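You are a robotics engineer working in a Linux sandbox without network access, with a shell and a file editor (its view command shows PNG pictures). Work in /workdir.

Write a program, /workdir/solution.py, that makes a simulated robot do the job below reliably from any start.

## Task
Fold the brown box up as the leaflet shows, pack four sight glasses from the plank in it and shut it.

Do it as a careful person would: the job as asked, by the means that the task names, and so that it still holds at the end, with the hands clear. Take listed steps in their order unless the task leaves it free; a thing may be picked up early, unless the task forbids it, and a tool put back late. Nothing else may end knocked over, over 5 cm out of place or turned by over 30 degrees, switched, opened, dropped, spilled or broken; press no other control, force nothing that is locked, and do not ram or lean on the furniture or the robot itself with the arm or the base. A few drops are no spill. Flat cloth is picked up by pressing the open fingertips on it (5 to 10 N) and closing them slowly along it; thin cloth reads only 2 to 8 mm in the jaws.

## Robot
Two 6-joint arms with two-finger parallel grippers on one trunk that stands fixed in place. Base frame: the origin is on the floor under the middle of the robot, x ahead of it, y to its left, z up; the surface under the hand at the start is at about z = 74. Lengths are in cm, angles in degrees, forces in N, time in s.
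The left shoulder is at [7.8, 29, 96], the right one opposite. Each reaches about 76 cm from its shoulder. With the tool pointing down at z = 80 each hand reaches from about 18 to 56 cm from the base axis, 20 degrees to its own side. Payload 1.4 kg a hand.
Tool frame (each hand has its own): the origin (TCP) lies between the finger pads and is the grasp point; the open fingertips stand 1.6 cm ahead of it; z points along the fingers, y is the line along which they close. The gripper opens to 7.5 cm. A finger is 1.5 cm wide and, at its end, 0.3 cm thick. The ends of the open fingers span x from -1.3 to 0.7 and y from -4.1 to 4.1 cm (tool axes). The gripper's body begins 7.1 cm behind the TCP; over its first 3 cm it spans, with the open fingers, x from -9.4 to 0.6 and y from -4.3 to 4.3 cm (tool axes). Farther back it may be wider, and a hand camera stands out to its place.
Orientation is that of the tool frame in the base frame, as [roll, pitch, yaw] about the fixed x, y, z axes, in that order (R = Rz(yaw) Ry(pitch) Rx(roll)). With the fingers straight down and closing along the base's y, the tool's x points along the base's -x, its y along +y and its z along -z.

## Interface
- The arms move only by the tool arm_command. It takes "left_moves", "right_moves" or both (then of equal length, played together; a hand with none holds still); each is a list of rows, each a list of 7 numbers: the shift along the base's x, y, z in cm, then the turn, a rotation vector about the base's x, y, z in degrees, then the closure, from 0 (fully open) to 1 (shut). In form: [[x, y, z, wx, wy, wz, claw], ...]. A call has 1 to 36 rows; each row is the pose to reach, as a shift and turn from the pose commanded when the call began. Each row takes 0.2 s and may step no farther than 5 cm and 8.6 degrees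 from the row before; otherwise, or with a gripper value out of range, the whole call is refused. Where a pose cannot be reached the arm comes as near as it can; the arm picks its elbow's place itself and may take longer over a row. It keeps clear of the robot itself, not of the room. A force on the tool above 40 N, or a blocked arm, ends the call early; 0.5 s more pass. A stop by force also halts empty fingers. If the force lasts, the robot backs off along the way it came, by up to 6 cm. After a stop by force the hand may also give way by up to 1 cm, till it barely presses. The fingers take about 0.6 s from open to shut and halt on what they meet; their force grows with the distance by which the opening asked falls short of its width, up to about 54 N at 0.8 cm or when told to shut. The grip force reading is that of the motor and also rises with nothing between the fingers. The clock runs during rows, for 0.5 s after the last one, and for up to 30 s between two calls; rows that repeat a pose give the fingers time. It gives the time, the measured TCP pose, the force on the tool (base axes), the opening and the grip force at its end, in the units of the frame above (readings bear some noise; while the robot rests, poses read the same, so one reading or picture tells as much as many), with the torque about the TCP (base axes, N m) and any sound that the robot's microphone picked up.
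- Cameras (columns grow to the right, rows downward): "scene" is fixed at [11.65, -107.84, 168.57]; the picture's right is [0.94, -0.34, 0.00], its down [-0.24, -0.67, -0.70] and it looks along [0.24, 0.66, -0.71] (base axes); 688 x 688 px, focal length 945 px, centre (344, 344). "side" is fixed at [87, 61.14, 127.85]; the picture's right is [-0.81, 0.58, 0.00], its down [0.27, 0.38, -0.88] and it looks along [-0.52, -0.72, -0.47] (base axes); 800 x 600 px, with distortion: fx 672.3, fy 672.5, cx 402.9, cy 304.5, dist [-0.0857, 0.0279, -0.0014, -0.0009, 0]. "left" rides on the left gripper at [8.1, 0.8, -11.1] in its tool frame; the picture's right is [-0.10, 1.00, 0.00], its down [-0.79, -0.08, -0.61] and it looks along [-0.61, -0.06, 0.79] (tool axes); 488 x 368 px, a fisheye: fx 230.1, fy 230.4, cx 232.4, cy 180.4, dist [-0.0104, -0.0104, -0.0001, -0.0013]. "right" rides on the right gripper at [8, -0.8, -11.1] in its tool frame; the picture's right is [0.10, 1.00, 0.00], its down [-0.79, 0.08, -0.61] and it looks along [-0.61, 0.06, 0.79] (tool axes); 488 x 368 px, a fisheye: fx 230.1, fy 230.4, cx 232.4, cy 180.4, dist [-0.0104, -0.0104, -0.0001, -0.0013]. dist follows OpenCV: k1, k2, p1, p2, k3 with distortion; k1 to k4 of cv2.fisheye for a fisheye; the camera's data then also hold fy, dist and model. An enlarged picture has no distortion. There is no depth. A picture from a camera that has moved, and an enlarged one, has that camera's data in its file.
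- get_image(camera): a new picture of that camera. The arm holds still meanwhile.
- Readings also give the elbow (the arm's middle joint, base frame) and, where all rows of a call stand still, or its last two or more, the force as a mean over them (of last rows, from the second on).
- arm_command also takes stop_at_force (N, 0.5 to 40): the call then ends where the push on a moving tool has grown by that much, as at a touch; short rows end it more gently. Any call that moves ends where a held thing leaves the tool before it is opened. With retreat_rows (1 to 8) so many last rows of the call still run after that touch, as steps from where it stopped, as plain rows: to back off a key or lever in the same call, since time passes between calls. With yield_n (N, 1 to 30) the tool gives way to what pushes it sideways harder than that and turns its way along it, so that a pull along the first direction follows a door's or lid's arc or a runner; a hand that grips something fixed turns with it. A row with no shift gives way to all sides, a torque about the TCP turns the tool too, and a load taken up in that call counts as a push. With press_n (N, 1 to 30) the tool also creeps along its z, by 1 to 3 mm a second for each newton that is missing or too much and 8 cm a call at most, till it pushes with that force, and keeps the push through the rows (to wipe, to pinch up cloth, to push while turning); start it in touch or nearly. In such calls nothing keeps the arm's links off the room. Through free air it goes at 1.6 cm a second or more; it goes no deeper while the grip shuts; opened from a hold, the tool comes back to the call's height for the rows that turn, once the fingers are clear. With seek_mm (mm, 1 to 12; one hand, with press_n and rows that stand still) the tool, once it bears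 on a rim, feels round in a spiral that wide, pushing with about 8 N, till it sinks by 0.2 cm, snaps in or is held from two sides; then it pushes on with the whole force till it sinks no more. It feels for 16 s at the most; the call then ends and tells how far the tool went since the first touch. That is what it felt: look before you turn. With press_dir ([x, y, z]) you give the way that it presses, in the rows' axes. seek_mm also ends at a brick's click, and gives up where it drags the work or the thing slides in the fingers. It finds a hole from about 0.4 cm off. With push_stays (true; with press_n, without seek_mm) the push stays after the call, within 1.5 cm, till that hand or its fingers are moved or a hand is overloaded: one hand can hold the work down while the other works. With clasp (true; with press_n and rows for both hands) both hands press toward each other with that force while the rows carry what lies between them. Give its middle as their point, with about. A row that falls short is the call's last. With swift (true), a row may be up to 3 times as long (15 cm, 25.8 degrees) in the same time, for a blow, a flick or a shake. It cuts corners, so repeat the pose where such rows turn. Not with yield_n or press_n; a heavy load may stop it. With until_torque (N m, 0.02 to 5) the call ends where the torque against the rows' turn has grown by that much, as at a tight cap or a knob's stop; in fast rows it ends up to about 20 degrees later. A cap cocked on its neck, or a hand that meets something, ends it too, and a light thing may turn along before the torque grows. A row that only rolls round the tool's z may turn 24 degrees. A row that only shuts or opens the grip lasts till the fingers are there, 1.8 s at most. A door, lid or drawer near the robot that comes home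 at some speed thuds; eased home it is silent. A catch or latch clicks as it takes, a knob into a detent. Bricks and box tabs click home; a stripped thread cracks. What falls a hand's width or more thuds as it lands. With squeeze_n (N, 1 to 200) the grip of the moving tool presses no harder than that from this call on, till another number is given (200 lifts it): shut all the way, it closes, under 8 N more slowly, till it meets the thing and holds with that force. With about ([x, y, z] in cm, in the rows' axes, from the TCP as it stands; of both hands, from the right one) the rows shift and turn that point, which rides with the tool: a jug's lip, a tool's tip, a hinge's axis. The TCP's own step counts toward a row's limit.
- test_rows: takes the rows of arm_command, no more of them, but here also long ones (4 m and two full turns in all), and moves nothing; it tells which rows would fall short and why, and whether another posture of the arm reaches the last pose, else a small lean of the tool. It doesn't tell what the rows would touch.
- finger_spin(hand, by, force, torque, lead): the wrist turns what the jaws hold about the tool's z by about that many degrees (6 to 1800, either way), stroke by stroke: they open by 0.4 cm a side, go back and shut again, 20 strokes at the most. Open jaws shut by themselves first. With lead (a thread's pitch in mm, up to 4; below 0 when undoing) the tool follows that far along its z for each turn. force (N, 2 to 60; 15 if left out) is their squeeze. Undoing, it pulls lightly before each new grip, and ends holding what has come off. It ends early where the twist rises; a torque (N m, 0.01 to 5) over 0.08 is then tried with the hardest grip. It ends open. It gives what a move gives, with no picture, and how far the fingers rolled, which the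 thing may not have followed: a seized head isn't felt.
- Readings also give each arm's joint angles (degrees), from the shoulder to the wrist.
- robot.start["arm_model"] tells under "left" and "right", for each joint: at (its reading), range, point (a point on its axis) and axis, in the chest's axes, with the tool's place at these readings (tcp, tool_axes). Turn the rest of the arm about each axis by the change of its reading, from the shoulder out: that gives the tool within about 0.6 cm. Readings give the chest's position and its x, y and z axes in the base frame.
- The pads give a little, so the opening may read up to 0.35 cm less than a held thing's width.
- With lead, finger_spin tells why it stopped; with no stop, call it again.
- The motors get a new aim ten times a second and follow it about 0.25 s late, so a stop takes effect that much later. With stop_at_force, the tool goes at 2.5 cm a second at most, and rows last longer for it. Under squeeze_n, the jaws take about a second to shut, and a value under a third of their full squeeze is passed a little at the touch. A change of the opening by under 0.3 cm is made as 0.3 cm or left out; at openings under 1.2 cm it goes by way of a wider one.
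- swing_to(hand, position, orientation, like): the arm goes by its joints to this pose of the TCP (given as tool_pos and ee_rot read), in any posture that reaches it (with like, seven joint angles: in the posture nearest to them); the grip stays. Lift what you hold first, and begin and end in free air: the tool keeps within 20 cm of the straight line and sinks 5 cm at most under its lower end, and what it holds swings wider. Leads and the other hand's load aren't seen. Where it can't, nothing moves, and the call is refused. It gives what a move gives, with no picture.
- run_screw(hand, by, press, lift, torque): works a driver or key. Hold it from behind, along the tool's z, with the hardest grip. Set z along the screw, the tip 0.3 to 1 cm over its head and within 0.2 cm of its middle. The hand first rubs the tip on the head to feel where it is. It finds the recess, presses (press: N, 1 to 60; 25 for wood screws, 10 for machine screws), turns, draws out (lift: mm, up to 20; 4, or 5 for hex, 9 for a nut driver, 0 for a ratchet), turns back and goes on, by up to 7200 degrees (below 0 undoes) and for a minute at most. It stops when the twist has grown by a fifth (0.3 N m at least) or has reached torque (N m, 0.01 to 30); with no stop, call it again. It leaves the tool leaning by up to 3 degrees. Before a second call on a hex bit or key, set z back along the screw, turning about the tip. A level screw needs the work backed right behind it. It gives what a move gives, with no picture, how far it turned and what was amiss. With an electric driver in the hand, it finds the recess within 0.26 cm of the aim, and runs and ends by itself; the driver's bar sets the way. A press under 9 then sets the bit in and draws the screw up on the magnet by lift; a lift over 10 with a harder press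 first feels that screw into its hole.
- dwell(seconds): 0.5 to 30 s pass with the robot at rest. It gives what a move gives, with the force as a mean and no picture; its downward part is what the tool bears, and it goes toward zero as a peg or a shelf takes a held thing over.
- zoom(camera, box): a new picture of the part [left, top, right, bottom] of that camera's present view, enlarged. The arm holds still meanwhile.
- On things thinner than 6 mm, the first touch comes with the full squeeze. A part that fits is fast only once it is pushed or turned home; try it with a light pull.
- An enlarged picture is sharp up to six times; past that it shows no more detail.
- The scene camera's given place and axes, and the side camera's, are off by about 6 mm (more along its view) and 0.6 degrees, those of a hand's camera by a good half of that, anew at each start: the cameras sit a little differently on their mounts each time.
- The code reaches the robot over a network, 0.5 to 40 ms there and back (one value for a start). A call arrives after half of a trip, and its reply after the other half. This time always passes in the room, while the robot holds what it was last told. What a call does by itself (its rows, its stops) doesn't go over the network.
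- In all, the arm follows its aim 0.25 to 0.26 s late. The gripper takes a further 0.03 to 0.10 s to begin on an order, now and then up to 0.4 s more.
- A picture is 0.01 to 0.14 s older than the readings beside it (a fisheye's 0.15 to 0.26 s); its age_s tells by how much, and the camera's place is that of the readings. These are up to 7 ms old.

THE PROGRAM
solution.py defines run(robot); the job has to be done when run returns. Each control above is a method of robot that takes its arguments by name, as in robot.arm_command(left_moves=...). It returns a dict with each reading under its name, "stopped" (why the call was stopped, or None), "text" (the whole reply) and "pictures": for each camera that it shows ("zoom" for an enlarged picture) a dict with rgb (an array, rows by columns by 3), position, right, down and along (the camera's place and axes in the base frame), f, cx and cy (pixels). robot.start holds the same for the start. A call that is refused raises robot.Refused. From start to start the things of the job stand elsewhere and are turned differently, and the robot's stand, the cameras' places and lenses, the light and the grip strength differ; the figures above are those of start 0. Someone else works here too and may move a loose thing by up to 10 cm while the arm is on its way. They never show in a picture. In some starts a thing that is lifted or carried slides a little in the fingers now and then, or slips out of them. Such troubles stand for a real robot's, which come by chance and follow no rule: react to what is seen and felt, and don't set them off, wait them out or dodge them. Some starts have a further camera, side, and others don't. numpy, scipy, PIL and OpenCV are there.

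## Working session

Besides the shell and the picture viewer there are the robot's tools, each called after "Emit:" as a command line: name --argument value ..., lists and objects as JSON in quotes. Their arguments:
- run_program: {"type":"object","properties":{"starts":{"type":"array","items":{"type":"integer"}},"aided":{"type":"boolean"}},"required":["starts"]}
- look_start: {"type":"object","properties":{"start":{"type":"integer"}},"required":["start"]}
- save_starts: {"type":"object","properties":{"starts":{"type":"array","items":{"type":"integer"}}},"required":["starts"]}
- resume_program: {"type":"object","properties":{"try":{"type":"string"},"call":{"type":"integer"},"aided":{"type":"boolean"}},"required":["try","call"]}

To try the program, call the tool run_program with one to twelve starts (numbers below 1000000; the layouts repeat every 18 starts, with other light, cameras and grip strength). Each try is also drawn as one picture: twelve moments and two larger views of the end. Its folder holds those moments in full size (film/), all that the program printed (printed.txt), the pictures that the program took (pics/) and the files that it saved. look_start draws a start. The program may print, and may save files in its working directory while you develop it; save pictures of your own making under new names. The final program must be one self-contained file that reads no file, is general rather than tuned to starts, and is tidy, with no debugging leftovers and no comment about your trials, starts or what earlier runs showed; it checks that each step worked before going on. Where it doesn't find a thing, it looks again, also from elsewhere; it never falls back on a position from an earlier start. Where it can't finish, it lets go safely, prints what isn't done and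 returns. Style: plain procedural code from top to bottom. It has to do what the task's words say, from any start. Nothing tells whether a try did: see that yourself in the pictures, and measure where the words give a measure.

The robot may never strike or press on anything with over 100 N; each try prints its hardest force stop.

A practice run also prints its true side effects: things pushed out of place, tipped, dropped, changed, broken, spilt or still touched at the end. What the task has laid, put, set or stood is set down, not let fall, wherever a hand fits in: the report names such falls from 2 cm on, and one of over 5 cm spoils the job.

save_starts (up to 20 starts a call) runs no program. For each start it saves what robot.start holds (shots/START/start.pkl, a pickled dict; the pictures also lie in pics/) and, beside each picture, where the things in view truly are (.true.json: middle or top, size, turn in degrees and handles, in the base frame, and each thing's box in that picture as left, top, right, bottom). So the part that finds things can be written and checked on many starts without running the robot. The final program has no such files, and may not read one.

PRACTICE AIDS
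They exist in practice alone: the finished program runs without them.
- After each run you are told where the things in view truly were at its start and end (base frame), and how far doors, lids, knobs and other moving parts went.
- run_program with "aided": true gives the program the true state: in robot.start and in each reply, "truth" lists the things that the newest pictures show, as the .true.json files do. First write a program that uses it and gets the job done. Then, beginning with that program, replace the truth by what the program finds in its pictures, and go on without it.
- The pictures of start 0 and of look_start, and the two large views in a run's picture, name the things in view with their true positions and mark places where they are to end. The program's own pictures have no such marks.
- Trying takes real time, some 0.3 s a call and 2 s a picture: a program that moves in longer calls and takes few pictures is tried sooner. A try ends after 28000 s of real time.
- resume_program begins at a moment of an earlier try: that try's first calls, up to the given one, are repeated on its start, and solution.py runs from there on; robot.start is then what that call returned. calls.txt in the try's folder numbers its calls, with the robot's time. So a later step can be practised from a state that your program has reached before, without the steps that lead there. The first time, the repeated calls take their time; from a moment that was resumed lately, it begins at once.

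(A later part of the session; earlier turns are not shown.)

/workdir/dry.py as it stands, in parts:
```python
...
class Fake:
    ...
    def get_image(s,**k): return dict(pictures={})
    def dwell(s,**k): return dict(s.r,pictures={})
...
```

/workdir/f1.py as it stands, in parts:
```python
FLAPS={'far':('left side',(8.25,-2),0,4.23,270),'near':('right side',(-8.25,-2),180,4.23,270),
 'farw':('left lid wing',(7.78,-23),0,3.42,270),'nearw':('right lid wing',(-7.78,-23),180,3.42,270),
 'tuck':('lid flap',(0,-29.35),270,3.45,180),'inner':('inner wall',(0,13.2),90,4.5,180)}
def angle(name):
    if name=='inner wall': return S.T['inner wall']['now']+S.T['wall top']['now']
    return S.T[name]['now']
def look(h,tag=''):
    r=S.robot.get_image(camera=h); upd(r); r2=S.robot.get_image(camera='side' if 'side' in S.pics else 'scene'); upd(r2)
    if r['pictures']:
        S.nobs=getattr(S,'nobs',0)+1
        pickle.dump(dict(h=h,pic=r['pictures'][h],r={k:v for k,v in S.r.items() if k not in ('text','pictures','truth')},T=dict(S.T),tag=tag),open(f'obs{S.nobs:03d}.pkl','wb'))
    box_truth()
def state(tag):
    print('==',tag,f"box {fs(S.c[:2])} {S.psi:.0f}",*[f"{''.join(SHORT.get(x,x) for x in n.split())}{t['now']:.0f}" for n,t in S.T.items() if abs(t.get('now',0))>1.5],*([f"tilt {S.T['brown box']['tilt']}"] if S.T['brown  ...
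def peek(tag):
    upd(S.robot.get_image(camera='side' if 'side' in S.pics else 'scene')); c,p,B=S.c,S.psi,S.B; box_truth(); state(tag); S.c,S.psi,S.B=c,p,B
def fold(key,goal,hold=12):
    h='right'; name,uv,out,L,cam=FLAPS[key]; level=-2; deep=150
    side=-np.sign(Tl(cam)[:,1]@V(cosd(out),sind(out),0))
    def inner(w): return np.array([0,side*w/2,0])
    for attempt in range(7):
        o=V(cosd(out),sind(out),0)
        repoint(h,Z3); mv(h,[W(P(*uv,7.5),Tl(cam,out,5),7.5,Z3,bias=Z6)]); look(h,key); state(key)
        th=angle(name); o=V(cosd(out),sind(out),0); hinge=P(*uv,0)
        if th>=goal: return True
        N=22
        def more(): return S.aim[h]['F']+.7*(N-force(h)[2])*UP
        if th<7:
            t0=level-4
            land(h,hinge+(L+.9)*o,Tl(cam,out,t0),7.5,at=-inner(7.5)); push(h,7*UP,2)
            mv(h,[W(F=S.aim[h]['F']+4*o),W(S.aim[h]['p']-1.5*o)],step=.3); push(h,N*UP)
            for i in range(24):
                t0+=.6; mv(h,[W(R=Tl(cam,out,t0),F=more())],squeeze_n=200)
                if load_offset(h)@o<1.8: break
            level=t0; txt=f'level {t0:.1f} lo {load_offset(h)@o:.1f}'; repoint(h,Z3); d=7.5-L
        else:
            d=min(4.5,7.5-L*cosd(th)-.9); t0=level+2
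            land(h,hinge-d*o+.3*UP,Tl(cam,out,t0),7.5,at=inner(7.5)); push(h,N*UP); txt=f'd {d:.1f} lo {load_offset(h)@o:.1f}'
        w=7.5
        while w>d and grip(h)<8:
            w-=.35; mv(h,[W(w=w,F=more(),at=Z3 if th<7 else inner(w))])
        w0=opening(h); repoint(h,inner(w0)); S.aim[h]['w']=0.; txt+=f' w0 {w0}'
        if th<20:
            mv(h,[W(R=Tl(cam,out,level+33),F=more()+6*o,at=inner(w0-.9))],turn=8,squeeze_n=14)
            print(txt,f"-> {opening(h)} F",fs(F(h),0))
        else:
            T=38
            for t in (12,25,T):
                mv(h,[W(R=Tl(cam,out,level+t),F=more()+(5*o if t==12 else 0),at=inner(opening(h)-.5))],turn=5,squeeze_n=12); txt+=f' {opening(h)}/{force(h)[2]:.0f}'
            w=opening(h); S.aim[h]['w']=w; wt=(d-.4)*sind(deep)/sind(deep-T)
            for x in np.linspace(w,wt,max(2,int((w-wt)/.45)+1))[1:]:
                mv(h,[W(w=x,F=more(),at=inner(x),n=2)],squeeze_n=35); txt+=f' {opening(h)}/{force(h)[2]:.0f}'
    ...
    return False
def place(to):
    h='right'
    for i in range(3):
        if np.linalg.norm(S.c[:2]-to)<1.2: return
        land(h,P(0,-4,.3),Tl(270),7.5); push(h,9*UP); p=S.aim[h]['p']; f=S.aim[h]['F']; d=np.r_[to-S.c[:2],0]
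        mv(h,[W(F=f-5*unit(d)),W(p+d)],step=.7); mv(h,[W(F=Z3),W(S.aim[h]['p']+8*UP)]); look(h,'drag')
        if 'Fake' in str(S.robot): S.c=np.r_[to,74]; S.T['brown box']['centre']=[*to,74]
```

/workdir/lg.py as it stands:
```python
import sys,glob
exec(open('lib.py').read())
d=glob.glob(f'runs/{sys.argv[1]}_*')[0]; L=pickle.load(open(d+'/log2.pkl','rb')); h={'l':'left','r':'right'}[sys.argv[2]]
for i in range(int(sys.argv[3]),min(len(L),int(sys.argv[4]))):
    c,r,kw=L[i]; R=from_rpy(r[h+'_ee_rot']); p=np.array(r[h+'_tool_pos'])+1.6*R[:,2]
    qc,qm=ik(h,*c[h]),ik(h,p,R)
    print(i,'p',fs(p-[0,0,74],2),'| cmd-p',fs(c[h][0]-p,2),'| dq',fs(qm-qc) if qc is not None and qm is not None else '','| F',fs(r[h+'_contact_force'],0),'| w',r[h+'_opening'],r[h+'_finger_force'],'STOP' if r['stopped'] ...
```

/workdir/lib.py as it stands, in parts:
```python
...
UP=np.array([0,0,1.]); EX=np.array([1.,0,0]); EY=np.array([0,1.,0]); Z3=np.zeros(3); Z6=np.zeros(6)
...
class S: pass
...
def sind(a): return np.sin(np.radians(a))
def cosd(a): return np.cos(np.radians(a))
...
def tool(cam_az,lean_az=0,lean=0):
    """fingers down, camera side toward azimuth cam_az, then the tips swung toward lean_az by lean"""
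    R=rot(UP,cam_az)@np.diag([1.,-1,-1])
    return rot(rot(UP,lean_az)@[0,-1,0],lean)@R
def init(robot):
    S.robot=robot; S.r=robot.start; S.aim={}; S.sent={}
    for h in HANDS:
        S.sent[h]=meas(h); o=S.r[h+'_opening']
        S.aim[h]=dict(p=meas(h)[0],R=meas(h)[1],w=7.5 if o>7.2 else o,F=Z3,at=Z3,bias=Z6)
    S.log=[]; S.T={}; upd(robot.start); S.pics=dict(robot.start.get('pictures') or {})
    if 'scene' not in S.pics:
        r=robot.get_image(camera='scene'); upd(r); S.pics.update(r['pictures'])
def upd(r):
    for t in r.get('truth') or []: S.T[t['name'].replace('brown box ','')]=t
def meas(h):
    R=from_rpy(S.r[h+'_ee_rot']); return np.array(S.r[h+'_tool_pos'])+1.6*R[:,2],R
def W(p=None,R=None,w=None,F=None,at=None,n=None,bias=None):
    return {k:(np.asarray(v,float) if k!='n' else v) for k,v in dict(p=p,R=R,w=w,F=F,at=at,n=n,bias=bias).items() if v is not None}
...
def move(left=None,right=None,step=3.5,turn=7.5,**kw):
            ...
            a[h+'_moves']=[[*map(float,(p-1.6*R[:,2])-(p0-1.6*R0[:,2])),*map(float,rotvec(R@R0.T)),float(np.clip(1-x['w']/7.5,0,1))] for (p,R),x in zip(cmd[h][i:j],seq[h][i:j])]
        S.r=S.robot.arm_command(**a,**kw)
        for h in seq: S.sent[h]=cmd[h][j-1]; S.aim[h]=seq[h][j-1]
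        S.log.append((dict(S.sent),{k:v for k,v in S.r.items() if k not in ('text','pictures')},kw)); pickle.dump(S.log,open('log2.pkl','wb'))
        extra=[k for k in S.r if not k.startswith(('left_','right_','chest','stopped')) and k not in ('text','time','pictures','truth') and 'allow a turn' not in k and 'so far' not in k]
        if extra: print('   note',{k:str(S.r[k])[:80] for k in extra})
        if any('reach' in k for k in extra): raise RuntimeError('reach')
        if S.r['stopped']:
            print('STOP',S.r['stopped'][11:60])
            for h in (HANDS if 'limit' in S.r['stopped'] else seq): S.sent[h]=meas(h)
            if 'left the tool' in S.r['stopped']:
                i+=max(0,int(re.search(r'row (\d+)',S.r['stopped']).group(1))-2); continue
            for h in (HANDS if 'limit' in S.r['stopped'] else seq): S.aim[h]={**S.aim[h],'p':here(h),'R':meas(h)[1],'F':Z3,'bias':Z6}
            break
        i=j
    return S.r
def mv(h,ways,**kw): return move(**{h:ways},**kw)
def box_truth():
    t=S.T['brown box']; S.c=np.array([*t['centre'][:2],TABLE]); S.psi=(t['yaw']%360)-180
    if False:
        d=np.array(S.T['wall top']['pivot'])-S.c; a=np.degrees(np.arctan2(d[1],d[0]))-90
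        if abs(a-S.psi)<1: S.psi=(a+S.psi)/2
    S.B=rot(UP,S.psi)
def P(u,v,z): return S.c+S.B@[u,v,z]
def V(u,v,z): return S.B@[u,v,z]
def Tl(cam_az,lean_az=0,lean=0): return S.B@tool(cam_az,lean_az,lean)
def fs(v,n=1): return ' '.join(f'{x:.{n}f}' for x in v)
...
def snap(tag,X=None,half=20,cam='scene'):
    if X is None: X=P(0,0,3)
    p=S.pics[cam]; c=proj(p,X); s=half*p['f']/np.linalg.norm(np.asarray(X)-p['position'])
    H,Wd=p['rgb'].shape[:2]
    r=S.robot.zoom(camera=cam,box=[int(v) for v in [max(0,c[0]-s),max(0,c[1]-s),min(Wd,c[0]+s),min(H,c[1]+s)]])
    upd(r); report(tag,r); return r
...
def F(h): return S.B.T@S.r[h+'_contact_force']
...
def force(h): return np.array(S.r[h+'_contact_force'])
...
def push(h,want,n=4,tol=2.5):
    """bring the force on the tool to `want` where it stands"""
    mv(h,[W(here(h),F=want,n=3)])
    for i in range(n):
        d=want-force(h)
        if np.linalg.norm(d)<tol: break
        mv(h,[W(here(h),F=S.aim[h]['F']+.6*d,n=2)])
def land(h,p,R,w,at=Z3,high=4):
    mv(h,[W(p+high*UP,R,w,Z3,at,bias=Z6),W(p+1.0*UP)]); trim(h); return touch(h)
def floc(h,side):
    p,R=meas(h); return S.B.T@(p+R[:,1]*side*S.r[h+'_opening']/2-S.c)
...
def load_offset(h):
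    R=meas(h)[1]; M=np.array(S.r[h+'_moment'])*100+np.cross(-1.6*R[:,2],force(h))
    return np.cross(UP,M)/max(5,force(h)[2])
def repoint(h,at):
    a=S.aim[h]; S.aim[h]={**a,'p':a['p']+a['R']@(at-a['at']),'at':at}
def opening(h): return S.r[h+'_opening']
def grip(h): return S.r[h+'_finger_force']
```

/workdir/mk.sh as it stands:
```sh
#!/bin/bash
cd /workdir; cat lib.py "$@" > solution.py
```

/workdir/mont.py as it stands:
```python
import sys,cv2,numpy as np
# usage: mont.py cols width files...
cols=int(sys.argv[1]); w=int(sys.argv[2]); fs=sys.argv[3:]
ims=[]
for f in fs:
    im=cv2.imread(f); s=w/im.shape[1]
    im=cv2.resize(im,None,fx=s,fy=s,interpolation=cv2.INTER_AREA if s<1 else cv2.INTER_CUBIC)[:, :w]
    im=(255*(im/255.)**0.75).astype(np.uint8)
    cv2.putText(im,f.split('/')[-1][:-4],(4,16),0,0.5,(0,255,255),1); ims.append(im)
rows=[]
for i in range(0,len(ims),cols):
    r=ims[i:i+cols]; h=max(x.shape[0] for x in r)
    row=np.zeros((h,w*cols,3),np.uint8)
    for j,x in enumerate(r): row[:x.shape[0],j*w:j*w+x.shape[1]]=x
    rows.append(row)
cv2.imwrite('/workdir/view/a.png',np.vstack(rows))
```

```bash
cd /workdir && grep -n "get_image" runs/045_start15/calls.txt | head -8; python3 lg.py 045_start15 r 28 60 | cut -c1-170
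```

```text
20:20 20.7 s get_image
21:21 20.7 s get_image
23:23 21.9 s get_image
24:24 21.9 s get_image
48:48 46.1 s get_image
49:49 46.2 s get_image
76:76 71.6 s get_image
77:77 71.7 s get_imageTraceback (most recent call last):
  File "/workdir/lg.py", line 3, in <module>
    d=glob.glob(f'runs/{sys.argv[1]}_*')[0]; L=pickle.load(open(d+'/log2.pkl','rb')); h={'l':'left','r':'right'}[sys.argv[2]]
      ~~~~~~~~~~~~~~~~~~~~~~~~~~~~~~~~~~^^^
IndexError: list index out of range
```

```bash
cd /workdir && cat > e1.py <<'EOF'
def run(robot):
    init(robot); upd(robot.get_image(camera='side')); box_truth(); S.pics.update(robot.get_image(camera='side')['pictures'])
    h='right'; name,uv,out,L,cam=FLAPS['far']; level=-2
    side=-np.sign(Tl(cam)[:,1]@V(cosd(out),sind(out),0))
    def inner(w): return np.array([0,side*w/2,0])
    o=V(cosd(out),sind(out),0); hinge=P(*uv,0); N=22
    def more(): return S.aim[h]['F']+.7*(N-force(h)[2])*UP
    def see(tag):
        R=meas(h)[1]; t=np.degrees(np.arcsin(R[:,2]@o))
        print(tag,f'tilt {t:.1f} lo {load_offset(h)@o:.1f} F',fs(F(h),0),'in',fs(floc(h,side)[[0,2]],2),'out',fs(floc(h,-side)[[0,2]],2),opening(h),grip(h),end=' '); snap('',P(10,-2,1),6,'side')
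    t0=level-4
    land(h,hinge+(L+.9)*o,Tl(cam,out,t0),7.5,at=-inner(7.5)); push(h,7*UP,2); see('land')
    mv(h,[W(F=S.aim[h]['F']+4*o),W(S.aim[h]['p']-1.5*o)],step=.3); see('slid'); push(h,N*UP); see('push')
    for i in range(24):
        t0+=.6; mv(h,[W(R=Tl(cam,out,t0),F=more())],squeeze_n=200); see(f'{t0:.1f}')
        if load_offset(h)@o<1.8: break
    level=t0; repoint(h,Z3); w=7.5
    while w>3 and grip(h)<8:
        w-=.35; mv(h,[W(w=w,F=more())]); see('close')
    w0=opening(h); repoint(h,inner(w0)); S.aim[h]['w']=0.
    mv(h,[W(R=Tl(cam,out,level+8),F=more()+2*o,at=inner(w0-.1))],turn=8,squeeze_n=14); see('tilt')
EOF
./mk.sh f1.py e1.py
```

```text
(no output)
```

Emit:
resume_program --try "045_start15" --call 24 --aided true

```text
start 15: the program ran to its end; ended at 51 s after 47 calls; force stops 0; side effects: sg box is still touched; sg box left side is still touched; picture: runs/046_start15/film.png
truly, at the start (base frame, cm): brown box middle [43.7, -16.9, 74.1], turned -174.0 degrees; sight glass middle [48.5, 8.7, 75.8], turned 80.0 degrees; brown box inside top [43.7, -17.1, 74.3], turned -174.0 degrees; sight glass middle [32.5, 8.7, 75.8], turned 0.0 degrees; sight glass middle [56.5, 8.7, 75.8], turned 120.0 degrees; sight glass middle [40.5, 8.7, 75.8], turned 40.0 degrees; plank middle [44.5, 8.7, 74.4], turned -90.0 degrees; brown box right side middle [33.4, -18.0, 74.1], turned to 0.0 degrees (shut 90.0, open 0.0); brown box right front ear middle [32.3, -7.0, 74.1], turned to -0.0 degrees (shut 90.0, open 0.0); brown box inner wall middle [42.1, -1.3, 74.1], turned to 0.0 degrees (shut 90.0, open 0.0); brown box wall top middle [42.3, -3.7, 74.1], turned to -0.0 degrees (shut 90.0, open 0.0); brown box front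 wall middle [42.6, -6.2, 74.1], turned to -0.0 degrees (shut 90.0, open 0.0); brown box right back ear middle [34.5, -28.7, 74.1], turned to 0.0 degrees (shut 90.0, open 0.0); brown box back wall middle [44.8, -27.7, 74.1], turned to -0.0 degrees (shut 90.0, open 0.0); brown box left front ear middle [52.8, -4.9, 74.1], turned to -0.0 degrees (shut 90.0, open 0.0); duster middle [64.8, 21.9, 76.0], its own corners [[53.0, 22.4, 74.1], [65.1, 27.8, 74.1], [76.0, 13.9, 76.5], [72.8, 23.3, 75.8]], 21% lying open
truly, at the end (base frame, cm): brown box middle [40.2, -17.8, 74.1], turned -173.0 degrees; sight glass middle [48.5, 8.7, 75.8], turned 80.0 degrees; brown box inside top [40.2, -18.0, 74.3], turned -173.0 degrees; sight glass middle [32.5, 8.7, 75.8], turned 0.0 degrees; sight glass middle [56.5, 8.7, 75.8], turned 120.0 degrees; sight glass middle [40.5, 8.7, 75.8], turned 40.0 degrees; brown box left side middle [50.4, -16.5, 74.6], turned to 13.4 degrees (shut 90.0, open 0.0); brown box left back ear middle [51.7, -27.2, 74.6], turned to 0.3 degrees (shut 90.0, open 0.0); brown box back wall middle [41.6, -28.6, 74.1], turned to 0.2 degrees (shut 90.0, open 0.0); brown box left front ear middle [48.9, -5.6, 74.6], turned to -0.0 degrees (shut 90.0, open 0.0); brown box front wall middle [38.8, -7.1, 74.2], turned to 0.5 degrees (shut 90.0, open 0.0); brown box wall top middle [38.5, -4.6, 74.2], turned to -0.0 degrees (shut 90.0, open 0.0); brown box right side middle [30.0, -19.2, 74.2], turned to 0.1 degrees (shut 90.0, open 0.0); brown box left lid wing middle [52.2, -37.9, 74.2], turned to 0.0 degrees (shut 90.0, open 0.0); brown box inner wall middle [38.2, -2.2, 74.2], turned to -0.0 degrees (shut 90.0, open 0.0); brown box lid middle [42.9, -38.8,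 74.2], turned to -0.2 degrees (shut 90.0, open 0.0)
truly, parts that move: brown box right side turns from 90 (shut) to 0 (open) degrees: 0 at the start, 0 to 0.1 on the way, 0.1 at the end; brown box right front ear turns from 90 (shut) to 0 (open) degrees: -0 at the start, -0 to -0 on the way, -0 at the end; brown box inner wall turns from 90 (shut) to 0 (open) degrees: 0 at the start, 0 to 0 on the way, -0 at the end; brown box wall top turns from 90 (shut) to 0 (open) degrees: -0 at the start, -0 to -0 on the way, -0 at the end; brown box front wall turns from 90 (shut) to 0 (open) degrees: -0 at the start, -0 to 0.5 on the way, 0.5 at the end; brown box right back ear turns from 90 (shut) to 0 (open) degrees: 0 at the start, 0 to 0.1 on the way, 0.1 at the end; brown box back wall turns from 90 (shut) to 0 (open) degrees: -0 at the start, -0 to 0.2 on the way, 0.2 at the end; brown box left front ear turns from 90 (shut) to 0 (open) degrees: -0 at the start, -0 to -0 on the way, -0 at the end
land tilt -6.3 lo 4.5 F 2 -0 8 in 6.03 0.41 out 13.47 -0.41 7.49 0.1 ==  box 40.3 -17.8 7
slid tilt -4.3 lo 4.0 F 8 -0 7 in 5.37 0.10 out 12.85 -0.47 7.5 0.4 ==  box 40.3 -17.8 7
push tilt -6.9 lo 4.1 F 2 1 22 in 5.09 0.09 out 12.54 -0.81 7.5 0.1 ==  box 40.3 -17.8 7
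-5.4 tilt -6.8 lo 4.2 F 2 1 22 in 5.07 0.07 out 12.52 -0.82 7.5 0.0 ==  box 40.3 -17.8 7
-4.8 tilt -5.8 lo 4.4 F 2 1 21 in 5.04 -0.09 out 12.50 -0.85 7.5 0.1 ==  box 40.3 -17.8 7
-4.2 tilt -5.4 lo 4.3 F 3 0 21 in 5.02 -0.17 out 12.49 -0.88 7.5 0.2 ==  box 40.3 -17.8 7
-3.6 tilt -4.8 lo 2.6 F 4 0 22 in 5.01 -0.25 out 12.48 -0.88 7.5 0.1 ==  box 40.3 -17.8 7
-3.0 tilt -4.3 lo -3.7 F 9 1 23 in 4.98 -0.27 out 12.39 -0.82 7.43 0.1 ==  box 40.3 -17.8 7
close tilt -3.9 lo -3.7 F 6 0 23 in 5.22 -0.31 out 12.29 -0.79 7.09 0.1 ==  box 40.3 -17.8 7
close tilt -3.9 lo -3.1 F 3 -0 22 in 5.34 -0.26 out 12.27 -0.73 6.94 7.6 ==  box 40.3 -17.8 7
close tilt -3.7 lo -3.4 F 3 1 22 in 5.53 -0.29 out 12.09 -0.72 6.58 7.3 ==  box 40.2 -17.8 7; FS 1
close tilt -3.6 lo -3.3 F 5 2 22 in 5.70 -0.31 out 12.03 -0.71 6.34 13.4 ==  box 40.2 -17.8 7; FS 2
tilt tilt 3.7 lo -4.1 F 4 -0 22 in 5.51 -0.36 out 11.76 0.05 6.26 10.1 ==  box 40.2 -17.8 7; FS 13
```

```bash
cd /workdir && ls runs/046_start15/pics/*.png | tail -14; F=$(ls runs/046_start15/pics/*zoom.png); python3 mont.py 3 520 $(echo $F | tr ' ' '\n' | sed -n '2p;7p;8p;10p;12p;13p')
```

```text
runs/046_start15/pics/032_side.png
runs/046_start15/pics/052_zoom.png
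runs/046_start15/pics/055_zoom.png
runs/046_start15/pics/059_zoom.png
runs/046_start15/pics/061_zoom.png
runs/046_start15/pics/063_zoom.png
runs/046_start15/pics/066_zoom.png
runs/046_start15/pics/068_zoom.png
runs/046_start15/pics/070_zoom.png
runs/046_start15/pics/072_zoom.png
runs/046_start15/pics/074_zoom.png
runs/046_start15/pics/076_zoom.png
runs/046_start15/pics/079_zoom.png
runs/046_start15/pics/081_zoom.png
```

View /workdir/view/a.png

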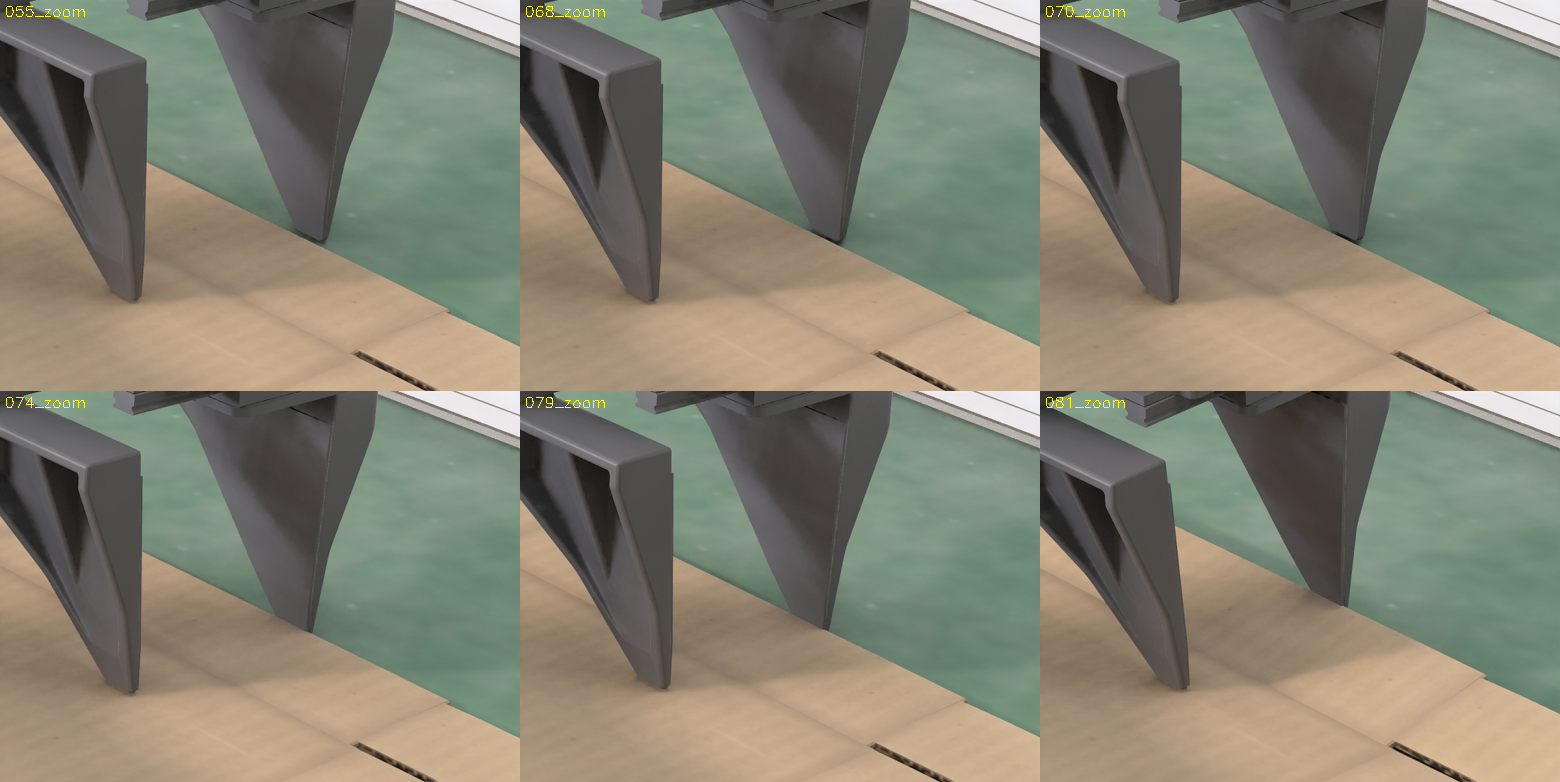

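```bash
cd /workdir && python3 - <<'EOF'
s=open('f1.py').read()
s=s.replace("def inner(w): return np.array([0,side*w/2,0])","def inner(w): return np.array([0,side*(w/2+.35),0])")
s=s.replace("7.5,at=-inner(7.5)); push(h,7*UP,2)","7.5,at=-inner(6.8)); push(h,7*UP,2)")
s=s.replace("W(S.aim[h]['p']-1.5*o)],step=.3); push(h,N*UP)","W(S.aim[h]['p']-2.0*o)],step=.3); push(h,N*UP+2*o)")
s=s.replace("level=t0; txt=f'level {t0:.1f} lo {load_offset(h)@o:.1f}'; repoint(h,Z3); d=7.5-L",
"level=t0; txt=f'level {t0:.1f} lo {load_offset(h)@o:.1f}'; d=7.5-L\n            if load_offset(h)@o<-1.5: mv(h,[W(R=Tl(cam,out,t0-.6),F=more())]); txt+=f' {load_offset(h)@o:.1f}'\n            repoint(h,Z3)")
s=s.replace("while w>d and grip(h)<8:\n            w-=.35; mv(h,[W(w=w,F=more(),at=Z3 if th<7 else inner(w))])","while w>d and grip(h)<(13 if th<7 else 8):\n            w-=.33; mv(h,[W(w=w,F=more(),at=Z3 if th<7 else inner(w))]); txt+=f' g{grip(h):.0f}'")
s=s.replace("at=inner(w0-.9))],turn=8,squeeze_n=14)","at=inner(w0-.8))],turn=8.4,squeeze_n=18 if th<7 else 12)")
s=s.replace("hinge-d*o+.3*UP","hinge-(d+.35)*o+.3*UP")
s=s.replace("def fold(key,goal,hold=12):","def fold(key,goal,hold=12,tries=7):").replace("for attempt in range(7):","for attempt in range(tries+1):").replace("if th>=goal: return True","if th>=goal or attempt==tries: return th>=goal")
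s=s.replace("look(h,key); state(key)","look(h,key); print(key,f'{angle(name):.0f} box {fs(S.c[:2])} {S.psi:.0f}',end=' : ')")
s=s.replace("    return S.T[name]['now']","    return S.T.get(name,{}).get('now',0)").replace("return S.T['inner wall']['now']+S.T['wall top']['now']","return sum(S.T.get(n,{}).get('now',0) for n in ('inner wall','wall top'))")
open('f1.py','w').write(s)
s=open('lib.py').read()
s=s.replace("print('STOP',S.r['stopped'][11:60])","print('STOP',S.r['stopped'][11:16],S.r['stopped'][18:23],S.r['stopped'][-40:] if 'limit' not in S.r['stopped'] else '',end=' ')")
open('lib.py','w').write(s)
EOF
cat > e1.py <<'EOF'
def run(robot):
    init(robot); box_truth()
    move(right=[W(P(0,-5,12),Tl(270))],left=[W([25,20,95],tool(180))])
    for k in ('far','near','farw','nearw','tuck','inner'):
        place(np.array([39,np.clip(S.c[1],-22,-17)]))
        fold(k,7,tries=3); print()
EOF
sed -i 's/<1.2: return/<1.8: return/' f1.py
./mk.sh f1.py e1.py; python3 dry.py 15 12 1
```

```text
15 []
12 [('farw 0 box 39.0 -22.0 -18 : UNREACH right 2 3 -0.2', 'level -5.4 lo ')]
1 [('far 0 box 39.0 -17.0 20 : UNREACH right 2 3 -0.5', 'level -5.4 lo '), ('farw 0 box 39.0 -17.0 20 : UNREACH right 2 4 -1.9', 'level -12.2 lo'), ('UNREACH right 4 5 -3.0', 'nearw 0 box 39'), ('nearw 0 box 39.0 -17.0 20 : UNREACH right 2 3 -6.9', 'UNREACH right '), ('UNREACH right 0 1 -6.9', 'UNREACH right '), ('UNREACH right 0 1 -6.9', 'UNREACH right ')]
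```

Emit:
run_program --starts '[15,3]' --aided true

```text
start 15: the program crashed; ended at 427 s after 467 calls; force stops 6, the hardest at 47 N; side effects: sg box lid is still touched; picture: runs/047_start15/film.png
truly, at the start (base frame, cm): brown box middle [43.7, -16.9, 74.1], turned -174.0 degrees; sight glass middle [48.5, 8.7, 75.8], turned 80.0 degrees; brown box inside top [43.7, -17.1, 74.3], turned -174.0 degrees; sight glass middle [32.5, 8.7, 75.8], turned 0.0 degrees; sight glass middle [56.5, 8.7, 75.8], turned 120.0 degrees; sight glass middle [40.5, 8.7, 75.8], turned 40.0 degrees; plank middle [44.5, 8.7, 74.4], turned -90.0 degrees; brown box right side middle [33.4, -18.0, 74.1], turned to 0.0 degrees (shut 90.0, open 0.0); brown box right front ear middle [32.3, -7.0, 74.1], turned to -0.0 degrees (shut 90.0, open 0.0); brown box inner wall middle [42.1, -1.3, 74.1], turned to 0.0 degrees (shut 90.0, open 0.0); brown box wall top middle [42.3, -3.7, 74.1], turned to -0.0 degrees (shut 90.0, open 0.0); brown box front wall middle [42.6, -6.2, 74.1], turned to -0.0 degrees (shut 90.0, open 0.0); brown box right back ear middle [34.5, -28.7, 74.1], turned to 0.0 degrees (shut 90.0, open 0.0); brown box back wall middle [44.8, -27.7, 74.1], turned to -0.0 degrees (shut 90.0, open 0.0); brown box left front ear middle [52.8, -4.9, 74.1], turned to -0.0 degrees (shut 90.0, open 0.0); duster middle [64.8, 21.9, 76.0], its own corners [[53.0, 22.4, 74.1], [65.1, 27.8, 74.1], [76.0, 13.9, 76.5], [72.8, 23.3, 75.8]], 21% lying open
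truly, at the end (base frame, cm): brown box middle [37.6, -17.8, 74.2], turned 178.0 degrees; sight glass middle [48.5, 8.7, 75.8], turned 80.0 degrees; brown box inside top [37.6, -18.0, 74.3], turned 178.0 degrees; sight glass middle [32.5, 8.7, 75.8], turned 0.0 degrees; sight glass middle [56.5, 8.7, 75.8], turned 120.0 degrees; sight glass middle [40.5, 8.7, 75.8], turned 40.0 degrees; brown box right lid wing middle [27.7, -38.9, 74.2], turned to 1.2 degrees (shut 90.0, open 0.0); brown box lid middle [37.0, -38.9, 74.1], turned to 0.0 degrees (shut 90.0, open 0.0); brown box lid flap middle [36.8, -48.8, 74.2], turned to 0.7 degrees (shut 90.0, open 0.0); brown box right back ear middle [27.2, -28.3, 75.0], turned to 0.1 degrees (shut 90.0, open 0.0); brown box back wall middle [37.3, -28.6, 74.1], turned to -0.1 degrees (shut 90.0, open 0.0); brown box left lid wing middle [46.4, -39.5, 74.2], turned to 1.2 degrees (shut 90.0, open 0.0); brown box left back ear middle [47.5, -28.8, 74.6], turned to 0.5 degrees (shut 90.0, open 0.0); brown box right side middle [27.5, -17.5, 75.0], turned to 23.8 degrees (shut 90.0, open 0.0); white plug middle [54.6, -51.5, 74.6], turned -90.0 degrees; brown box left side middle [47.9, -18.1, 74.6], turned to 12.3 degrees (shut 90.0, open 0.0)
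truly, parts that move: brown box right side turns from 90 (shut) to 0 (open) degrees: 0 at the start, 0 to 55.3 on the way, 23.8 at the end; brown box right front ear turns from 90 (shut) to 0 (open) degrees: -0 at the start, -0 to 0.1 on the way, -0 at the end; brown box inner wall turns from 90 (shut) to 0 (open) degrees: 0 at the start, -0.1 to 0 on the way, -0.1 at the end; brown box wall top turns from 90 (shut) to 0 (open) degrees: -0 at the start, -0.1 to -0 on the way, -0 at the end; brown box front wall turns from 90 (shut) to 0 (open) degrees: -0 at the start, -0 to 0.8 on the way, 0.1 at the end; brown box right back ear turns from 90 (shut) to 0 (open) degrees: 0 at the start, 0 to 0.7 on the way, 0.1 at the end; brown box back wall turns from 90 (shut) to 0 (open) degrees: -0 at the start, -0.3 to 0.3 on the way, -0.1 at the end; brown box left front ear turns from 90 (shut) to 0 (open) degrees: -0 at the start, -0 to 0.6 on the way, 0.2 at the end
far 0 box 39.8 -17.4 7 : STOP row 3 right  level -4.2 lo -1.5 4.5 g0 g10 g11 g13 g14 w0 6.12 -> 5.23 F -2 -1 7
far 1 box 36.8 -18.0 9 : level -4.6 lo -2.1 3.6 g2 g12 g11 g12 g10 g12 g10 g12 g12 g9 g12 g16 w0 3.88 -> 3.88 F 2 2 36
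far 7 box 33.2 -18.6 10 : STOP row 3 right  level -3.2 lo -4.2 0.3 g9 g11 g11 g10 g12 g11 g12 g12 g12 g13 g13 g21 w0 3.92 -> 3.74 F -6 3 20
far 12 box 29.2 -19.6 10 : 
near 0 box 36.3 -19.3 7 : level -5.4 lo -4.9 -4.5 g13 g23 w0 7.3 -> 5.74 F -0 -1 15
near 25 box 37.0 -19.3 6 : 
farw 0 box 38.3 -19.1 5 : level -4.2 lo -3.3 4.8 g1 g11 g11 g14 w0 6.48 -> 3.82 F 1 2 28
farw 2 box 36.5 -18.9 2 : STOP row 4 right  level -3.4 lo 0.9 g6 g10 g13 w0 6.74 -> 5.9 F -2 3 16
farw 2 box 35.2 -18.7 1 : STOP row 3 right  level -3.2 lo 0.6 g5 g7 g12 g10 g14 w0 6.1 -> 4.57 F -10 7 26
farw 1 box 34.2 -18.6 -1 : 
nearw 1 box 37.8 -18.4 -1 : level -5.4 lo -5.8 -2.1 g14 w0 7.45 -> 5.38 F -3 -0 10
nearw 1 box 37.7 -18.3 -1 : STOP row 3 right  level -8.8 lo -2.5 -2.2 g15 w0 7.48 -> 7.36 F -5 6 21
nearw 1 box 37.8 -18.0 -1 : STOP row 1 (righ     note {'right hand out of reach, approached as far as the arm can': "row 1 (row 1: the arm would meet the robot's body; short by 1.5 cm and 3.0 degre"}
Traceback (most recent call last):
  File "solution.py", line 279, in run
    fold(k,7,tries=3); print()
    ~~~~^^^^^^^^^^^^^
  File "solution.py", line 251, in fold
    w-=.33; mv(h,[W(w=w,F=more(),at=Z3 if th<7 else inner(w))]); txt+=f' g{grip(h):.0f}'
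            ~~^^^^^^^^^^^^^^^^^^^^^^^^^^^^^^^^^^^^^^^^^^^^^^^^^
  File "solution.py", line 135, in mv
    def mv(h,ways,**kw): return move(**{h:ways},**kw)
                                ~~~~^^^^^^^^^^^^^^^^^
  File "solution.py", line 125, in move
    if any('reach' in k for k in extra): raise RuntimeError('reach')
                                         ^^^^^^^^^^^^^^^^^^^^^^^^^^^
RuntimeError: reach

start 3: the program crashed; ended at 326 s after 355 calls; force stops 5, the hardest at 44 N; side effects: none; picture: runs/047_start3/film.png
truly, at the start (base frame, cm): brown box middle [39.5, -18.9, 74.1], turned 171.0 degrees; sight glass middle [50.7, 9.3, 75.8], turned 118.0 degrees; brown box inside top [39.5, -19.0, 74.3], turned 171.0 degrees; sight glass middle [34.7, 9.8, 75.8], turned 38.0 degrees; sight glass middle [26.7, 10.0, 75.8], turned -2.0 degrees; sight glass middle [42.7, 9.6, 75.8], turned 78.0 degrees; plank middle [38.7, 9.7, 74.4], turned -92.0 degrees; brown box right front ear middle [31.2, -6.3, 74.1], turned to -0.0 degrees (shut 90.0, open 0.0); brown box right side middle [29.4, -17.2, 74.1], turned to 0.0 degrees (shut 90.0, open 0.0); brown box front wall middle [41.3, -8.2, 74.1], turned to -0.0 degrees (shut 90.0, open 0.0); brown box wall top middle [41.7, -5.7, 74.1], turned to -0.0 degrees (shut 90.0, open 0.0); brown box inner wall middle [42.1, -3.3, 74.1], turned to 0.0 degrees (shut 90.0, open 0.0); duster middle [59.8, 21.9, 76.0], its own corners [[48.0, 22.4, 74.1], [60.1, 27.8, 74.1], [71.0, 13.9, 76.5], [67.8, 23.3, 75.8]], 21% lying open; brown box right back ear middle [27.6, -27.8, 74.1], turned to 0.0 degrees (shut 90.0, open 0.0); brown box back wall middle [37.8, -29.5, 74.1], turned to -0.0 degrees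 (shut 90.0, open 0.0); brown box left front ear middle [51.5, -9.7, 74.1], turned to -0.0 degrees (shut 90.0, open 0.0)
truly, at the end (base frame, cm): brown box middle [38.5, -17.3, 74.1], turned 161.0 degrees; sight glass middle [50.7, 9.3, 75.8], turned 118.0 degrees; brown box inside top [38.5, -17.5, 74.3], turned 161.0 degrees; sight glass middle [34.7, 9.8, 75.8], turned 38.0 degrees; sight glass middle [26.7, 10.0, 75.8], turned -2.0 degrees; sight glass middle [42.7, 9.6, 75.8], turned 78.0 degrees; brown box right lid wing middle [22.7, -34.5, 74.2], turned to 1.0 degrees (shut 90.0, open 0.0); brown box lid middle [31.6, -37.3, 74.2], turned to -0.0 degrees (shut 90.0, open 0.0); brown box lid flap middle [28.4, -46.6, 74.2], turned to 0.7 degrees (shut 90.0, open 0.0); brown box right back ear middle [25.4, -24.2, 74.9], turned to 0.1 degrees (shut 90.0, open 0.0); brown box back wall middle [35.0, -27.6, 74.2], turned to 0.0 degrees (shut 90.0, open 0.0); brown box left lid wing middle [40.4, -40.6, 74.2], turned to 0.8 degrees (shut 90.0, open 0.0); brown box left back ear middle [44.7, -30.9, 74.2], turned to 0.4 degrees (shut 90.0, open 0.0); brown box right side middle [28.9, -14.0, 74.9], turned to 21.2 degrees (shut 90.0, open 0.0); plank middle [38.7, 9.7, 74.4], turned -92.0 degrees; brown box left side middle [48.3, -20.7, 74.2], turned to 0.6 degrees (shut 90.0, open 0.0)
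truly, parts that move: brown box right front ear turns from 90 (shut) to 0 (open) degrees: -0 at the start, -0 to 0.5 on the way, 0.1 at the end; brown box right side turns from 90 (shut) to 0 (open) degrees: 0 at the start, -0.1 to 22.2 on the way, 21.2 at the end; brown box front wall turns from 90 (shut) to 0 (open) degrees: -0 at the start, -0 to 0.9 on the way, 0.2 at the end; brown box wall top turns from 90 (shut) to 0 (open) degrees: -0 at the start, -0.1 to -0 on the way, -0 at the end; brown box inner wall turns from 90 (shut) to 0 (open) degrees: 0 at the start, -0.1 to 0 on the way, -0.1 at the end; brown box right back ear turns from 90 (shut) to 0 (open) degrees: 0 at the start, 0 to 0.5 on the way, 0.1 at the end; brown box back wall turns from 90 (shut) to 0 (open) degrees: -0 at the start, -0.4 to 0.2 on the way, 0 at the end; brown box left front ear turns from 90 (shut) to 0 (open) degrees: -0 at the start, -0 to 0.6 on the way, 0.2 at the end
far 0 box 39.5 -18.9 -9 : level -5.4 lo -3.4 -3.2 g0 g0 g0 g15 w0 6.42 -> 4.92 F 2 0 11
far 1 box 36.7 -18.7 -8 : level -7.6 lo -3.3 5.0 g2 g8 g12 g12 g12 g12 g13 g12 g13 g16 w0 4.44 -> 1.8 F 2 2 15
far 1 box 32.7 -19.2 -3 : STOP row 3 right  level -7.4 lo -1.6 2.2 g2 g1 g11 g13 w0 6.38 -> 6.08 F -3 1 2
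far 0 box 31.6 -19.3 -1 : 
near 0 box 37.6 -19.2 -3 : level 3.6 lo -2.8 -1.0 g11 g13 g23 w0 6.88 -> 4.28 F 3 4 27
near 4 box 40.6 -19.3 -7 : STOP row 4 right  level 3.2 lo -1.3 g12 g14 w0 7.06 -> 6.72 F -1 0 10
near 22 box 41.6 -19.4 -8 : 
farw 0 box 39.3 -19.3 -7 : STOP row 1 right  level -5.4 lo -3.4 -3.0 g1 g1 g8 g8 g11 g1 g0 g8 g8 g6 g8 w0 3.96 -> 2.38 F 3 1 16
farw 1 box 38.2 -18.9 -10 : STOP row 3 right  level -8.2 lo -1.2 g6 g13 g10 g9 g10 g14 w0 5.76 -> 4.7 F -2 2 7
farw 1 box 35.8 -18.2 -14 : STOP row 1 right  level -7.4 lo 1.5 g0 g3 g0 g1 g7 g8 g12 g8 g11 g5 g12 w0 4.06 -> 1.86 F 3 -1 6
farw 1 box 34.4 -17.5 -17 : 
nearw 1 box 38.5 -17.3 -19 :    note {'right hand out of reach, approached as far as the arm can': "row 2 (row 2: the arm would meet the robot's body; short by 0.4 cm and 2.0 degre"}
Traceback (most recent call last):
  File "solution.py", line 279, in run
    fold(k,7,tries=3); print()
    ~~~~^^^^^^^^^^^^^
  File "solution.py", line 238, in fold
    land(h,hinge+(L+.9)*o,Tl(cam,out,t0),7.5,at=-inner(6.8)); push(h,7*UP,2)
    ~~~~^^^^^^^^^^^^^^^^^^^^^^^^^^^^^^^^^^^^^^^^^^^^^^^^^^^^
  File "solution.py", line 194, in land
    mv(h,[W(p+high*UP,R,w,Z3,at,bias=Z6),W(p+1.0*UP)]); trim(h); return touch(h)
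    ~~^^^^^^^^^^^^^^^^^^^^^^^^^^^^^^^^^^^^^^^^^^^^^^^^
  File "solution.py", line 135, in mv
    def mv(h,ways,**kw): return move(**{h:ways},**kw)
                                ~~~~^^^^^^^^^^^^^^^^^
  File "solution.py", line 125, in move
    if any('reach' in k for k in extra): raise RuntimeError('reach')
                                         ^^^^^^^^^^^^^^^^^^^^^^^^^^^
RuntimeError: reach
```

```bash
cd /workdir
python3 - <<'EOF'
s=open('f1.py').read()
a=s.index('def fold('); b=s.index('def place(')
new='''def wall(s,goal=83,hold=12,tries=8,cam=270,ve=-11.3):
    h='right'; name='left side' if s>0 else 'right side'; out=90-90*s; L=4.23; level=-2; deep=150
    side=-np.sign(Tl(cam)[:,1]@V(s,0,0))
    def inner(w): return np.array([0,side*(w/2+.3),0])
    def more(): return S.aim[h]['F']+.7*(N-force(h)[2])*UP
    for attempt in range(tries+1):
        repoint(h,Z3); mv(h,[W(P(s*8.25,-4,7.5),Tl(cam,out,5),7.5,Z3,bias=Z6)]); look(h,name); state(name)
        th=angle(name); o=V(s,0,0)
        if th>=goal or attempt==tries: return th>=goal
        if th<6:
            t0=level-4; N=24
            land(h,P(s*13.0,ve,0),Tl(cam,out,t0),7.5,at=-inner(6.9)); push(h,7*UP,2)
            mv(h,[W(F=S.aim[h]['F']+4*o),W(S.aim[h]['p']-1.4*o)],step=.3); push(h,N*UP)
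            for i in range(24):
                t0+=.6; mv(h,[W(R=Tl(cam,out,t0),F=more())],squeeze_n=200)
                if load_offset(h)@o<1.5: break
            level=t0; txt=f'level {t0:.1f} lo {load_offset(h)@o:.1f}'; repoint(h,Z3); w=7.5
            while w>5.6 and grip(h)<11:
                w-=.35; mv(h,[W(w=w,F=more())]); txt+=f' g{grip(h):.0f}'
            w0=opening(h); repoint(h,inner(w0)); S.aim[h]['w']=0.; txt+=f' w0 {w0}'
            for t in (11,22,33):
                mv(h,[W(R=Tl(cam,out,level+t),F=more()+(4*o if t<30 else 0),at=inner(opening(h)-.2))],turn=6,squeeze_n=14); txt+=f' {opening(h)}/{force(h)[2]:.0f}'
                if S.r['stopped'] or opening(h)<4: break
            print(txt)
        else:
            d=min(4.5,7.5-L*cosd(th)-1.0); t0=level+1.5; N=21
            land(h,P(s*(8.25-d-.3),-2,.3),Tl(cam,out,t0),7.5,at=inner(7.5)); push(h,N*UP); txt=f'd {d:.1f} lo {load_offset(h)@o:.1f}'; w=7.5
            while w>d+.6 and grip(h)<7:
                w-=.35; mv(h,[W(w=w,F=more(),at=inner(w))])
            S.aim[h]['w']=0.; txt+=f' w0 {opening(h)}'; T=38
            for t in (12,25,T):
                mv(h,[W(R=Tl(cam,out,level+t),F=more()+(5*o if t==12 else 0),at=inner(opening(h)-.4))],turn=5,squeeze_n=12); txt+=f' {opening(h)}/{force(h)[2]:.0f}'
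                if S.r['stopped']: break
            if th>20 and not S.r['stopped']:
                w=opening(h); S.aim[h]['w']=w; wt=(d-.4)*sind(deep)/sind(deep-T)
                for x in np.linspace(w,wt,max(2,int((w-wt)/.45)+1))[1:]:
                    mv(h,[W(w=x,F=more(),at=inner(x),n=2)],squeeze_n=35); txt+=f' {opening(h)}/{force(h)[2]:.0f}'
                txt+=f' wt {wt:.1f}'; S.r=S.robot.dwell(seconds=hold); deep+=5
            print(txt,end=' '); peek('held')
        w=opening(h); S.aim[h]['w']=w; a=S.aim[h]
        mv(h,[W(w=7.5,at=inner(7.5),R=Tl(cam,out,level+20),F=6*UP,n=4),W(a['p']+6.5*UP,Tl(cam,out,10),F=Z3)],squeeze_n=200)
'''
open('f1.py','w').write(s[:a]+new+s[b:])
EOF
cat > e1.py <<'EOF'
def run(robot):
    init(robot); box_truth()
    move(right=[W(P(0,-5,12),Tl(270))],left=[W([25,20,95],tool(180))])
    for s in (1,-1):
        place(np.array([39,np.clip(S.c[1],-22,-17)]))
        wall(s,tries=6)
EOF
./mk.sh f1.py e1.py; python3 dry.py 15 3
```

```text
15 [('UNREACH right 3 5 -6.0', 'UNREACH right '), ('UNREACH right 0 1 -0.2', 'UNREACH right '), ('UNREACH right 1 2 -0.7', 'UNREACH right '), ('UNREACH right 0 2 -0.5', 'UNREACH right '), ('UNREACH right 5 11 -4.0', 'level -19.0 lo'), ('UNREACH right 3 5 -99', 'UNREACH right ')]
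3 [('UNREACH right 3 5 -5.5', 'UNREACH right '), ('UNREACH right 0 1 -0.2', 'UNREACH right '), ('UNREACH right 1 2 -1.7', 'UNREACH right '), ('UNREACH right 0 2 -1.2', 'UNREACH right '), ('UNREACH right 5 11 -4.2', 'level -22.4 lo'), ('UNREACH right 0 1 -0.3', 'UNREACH right ')]
```

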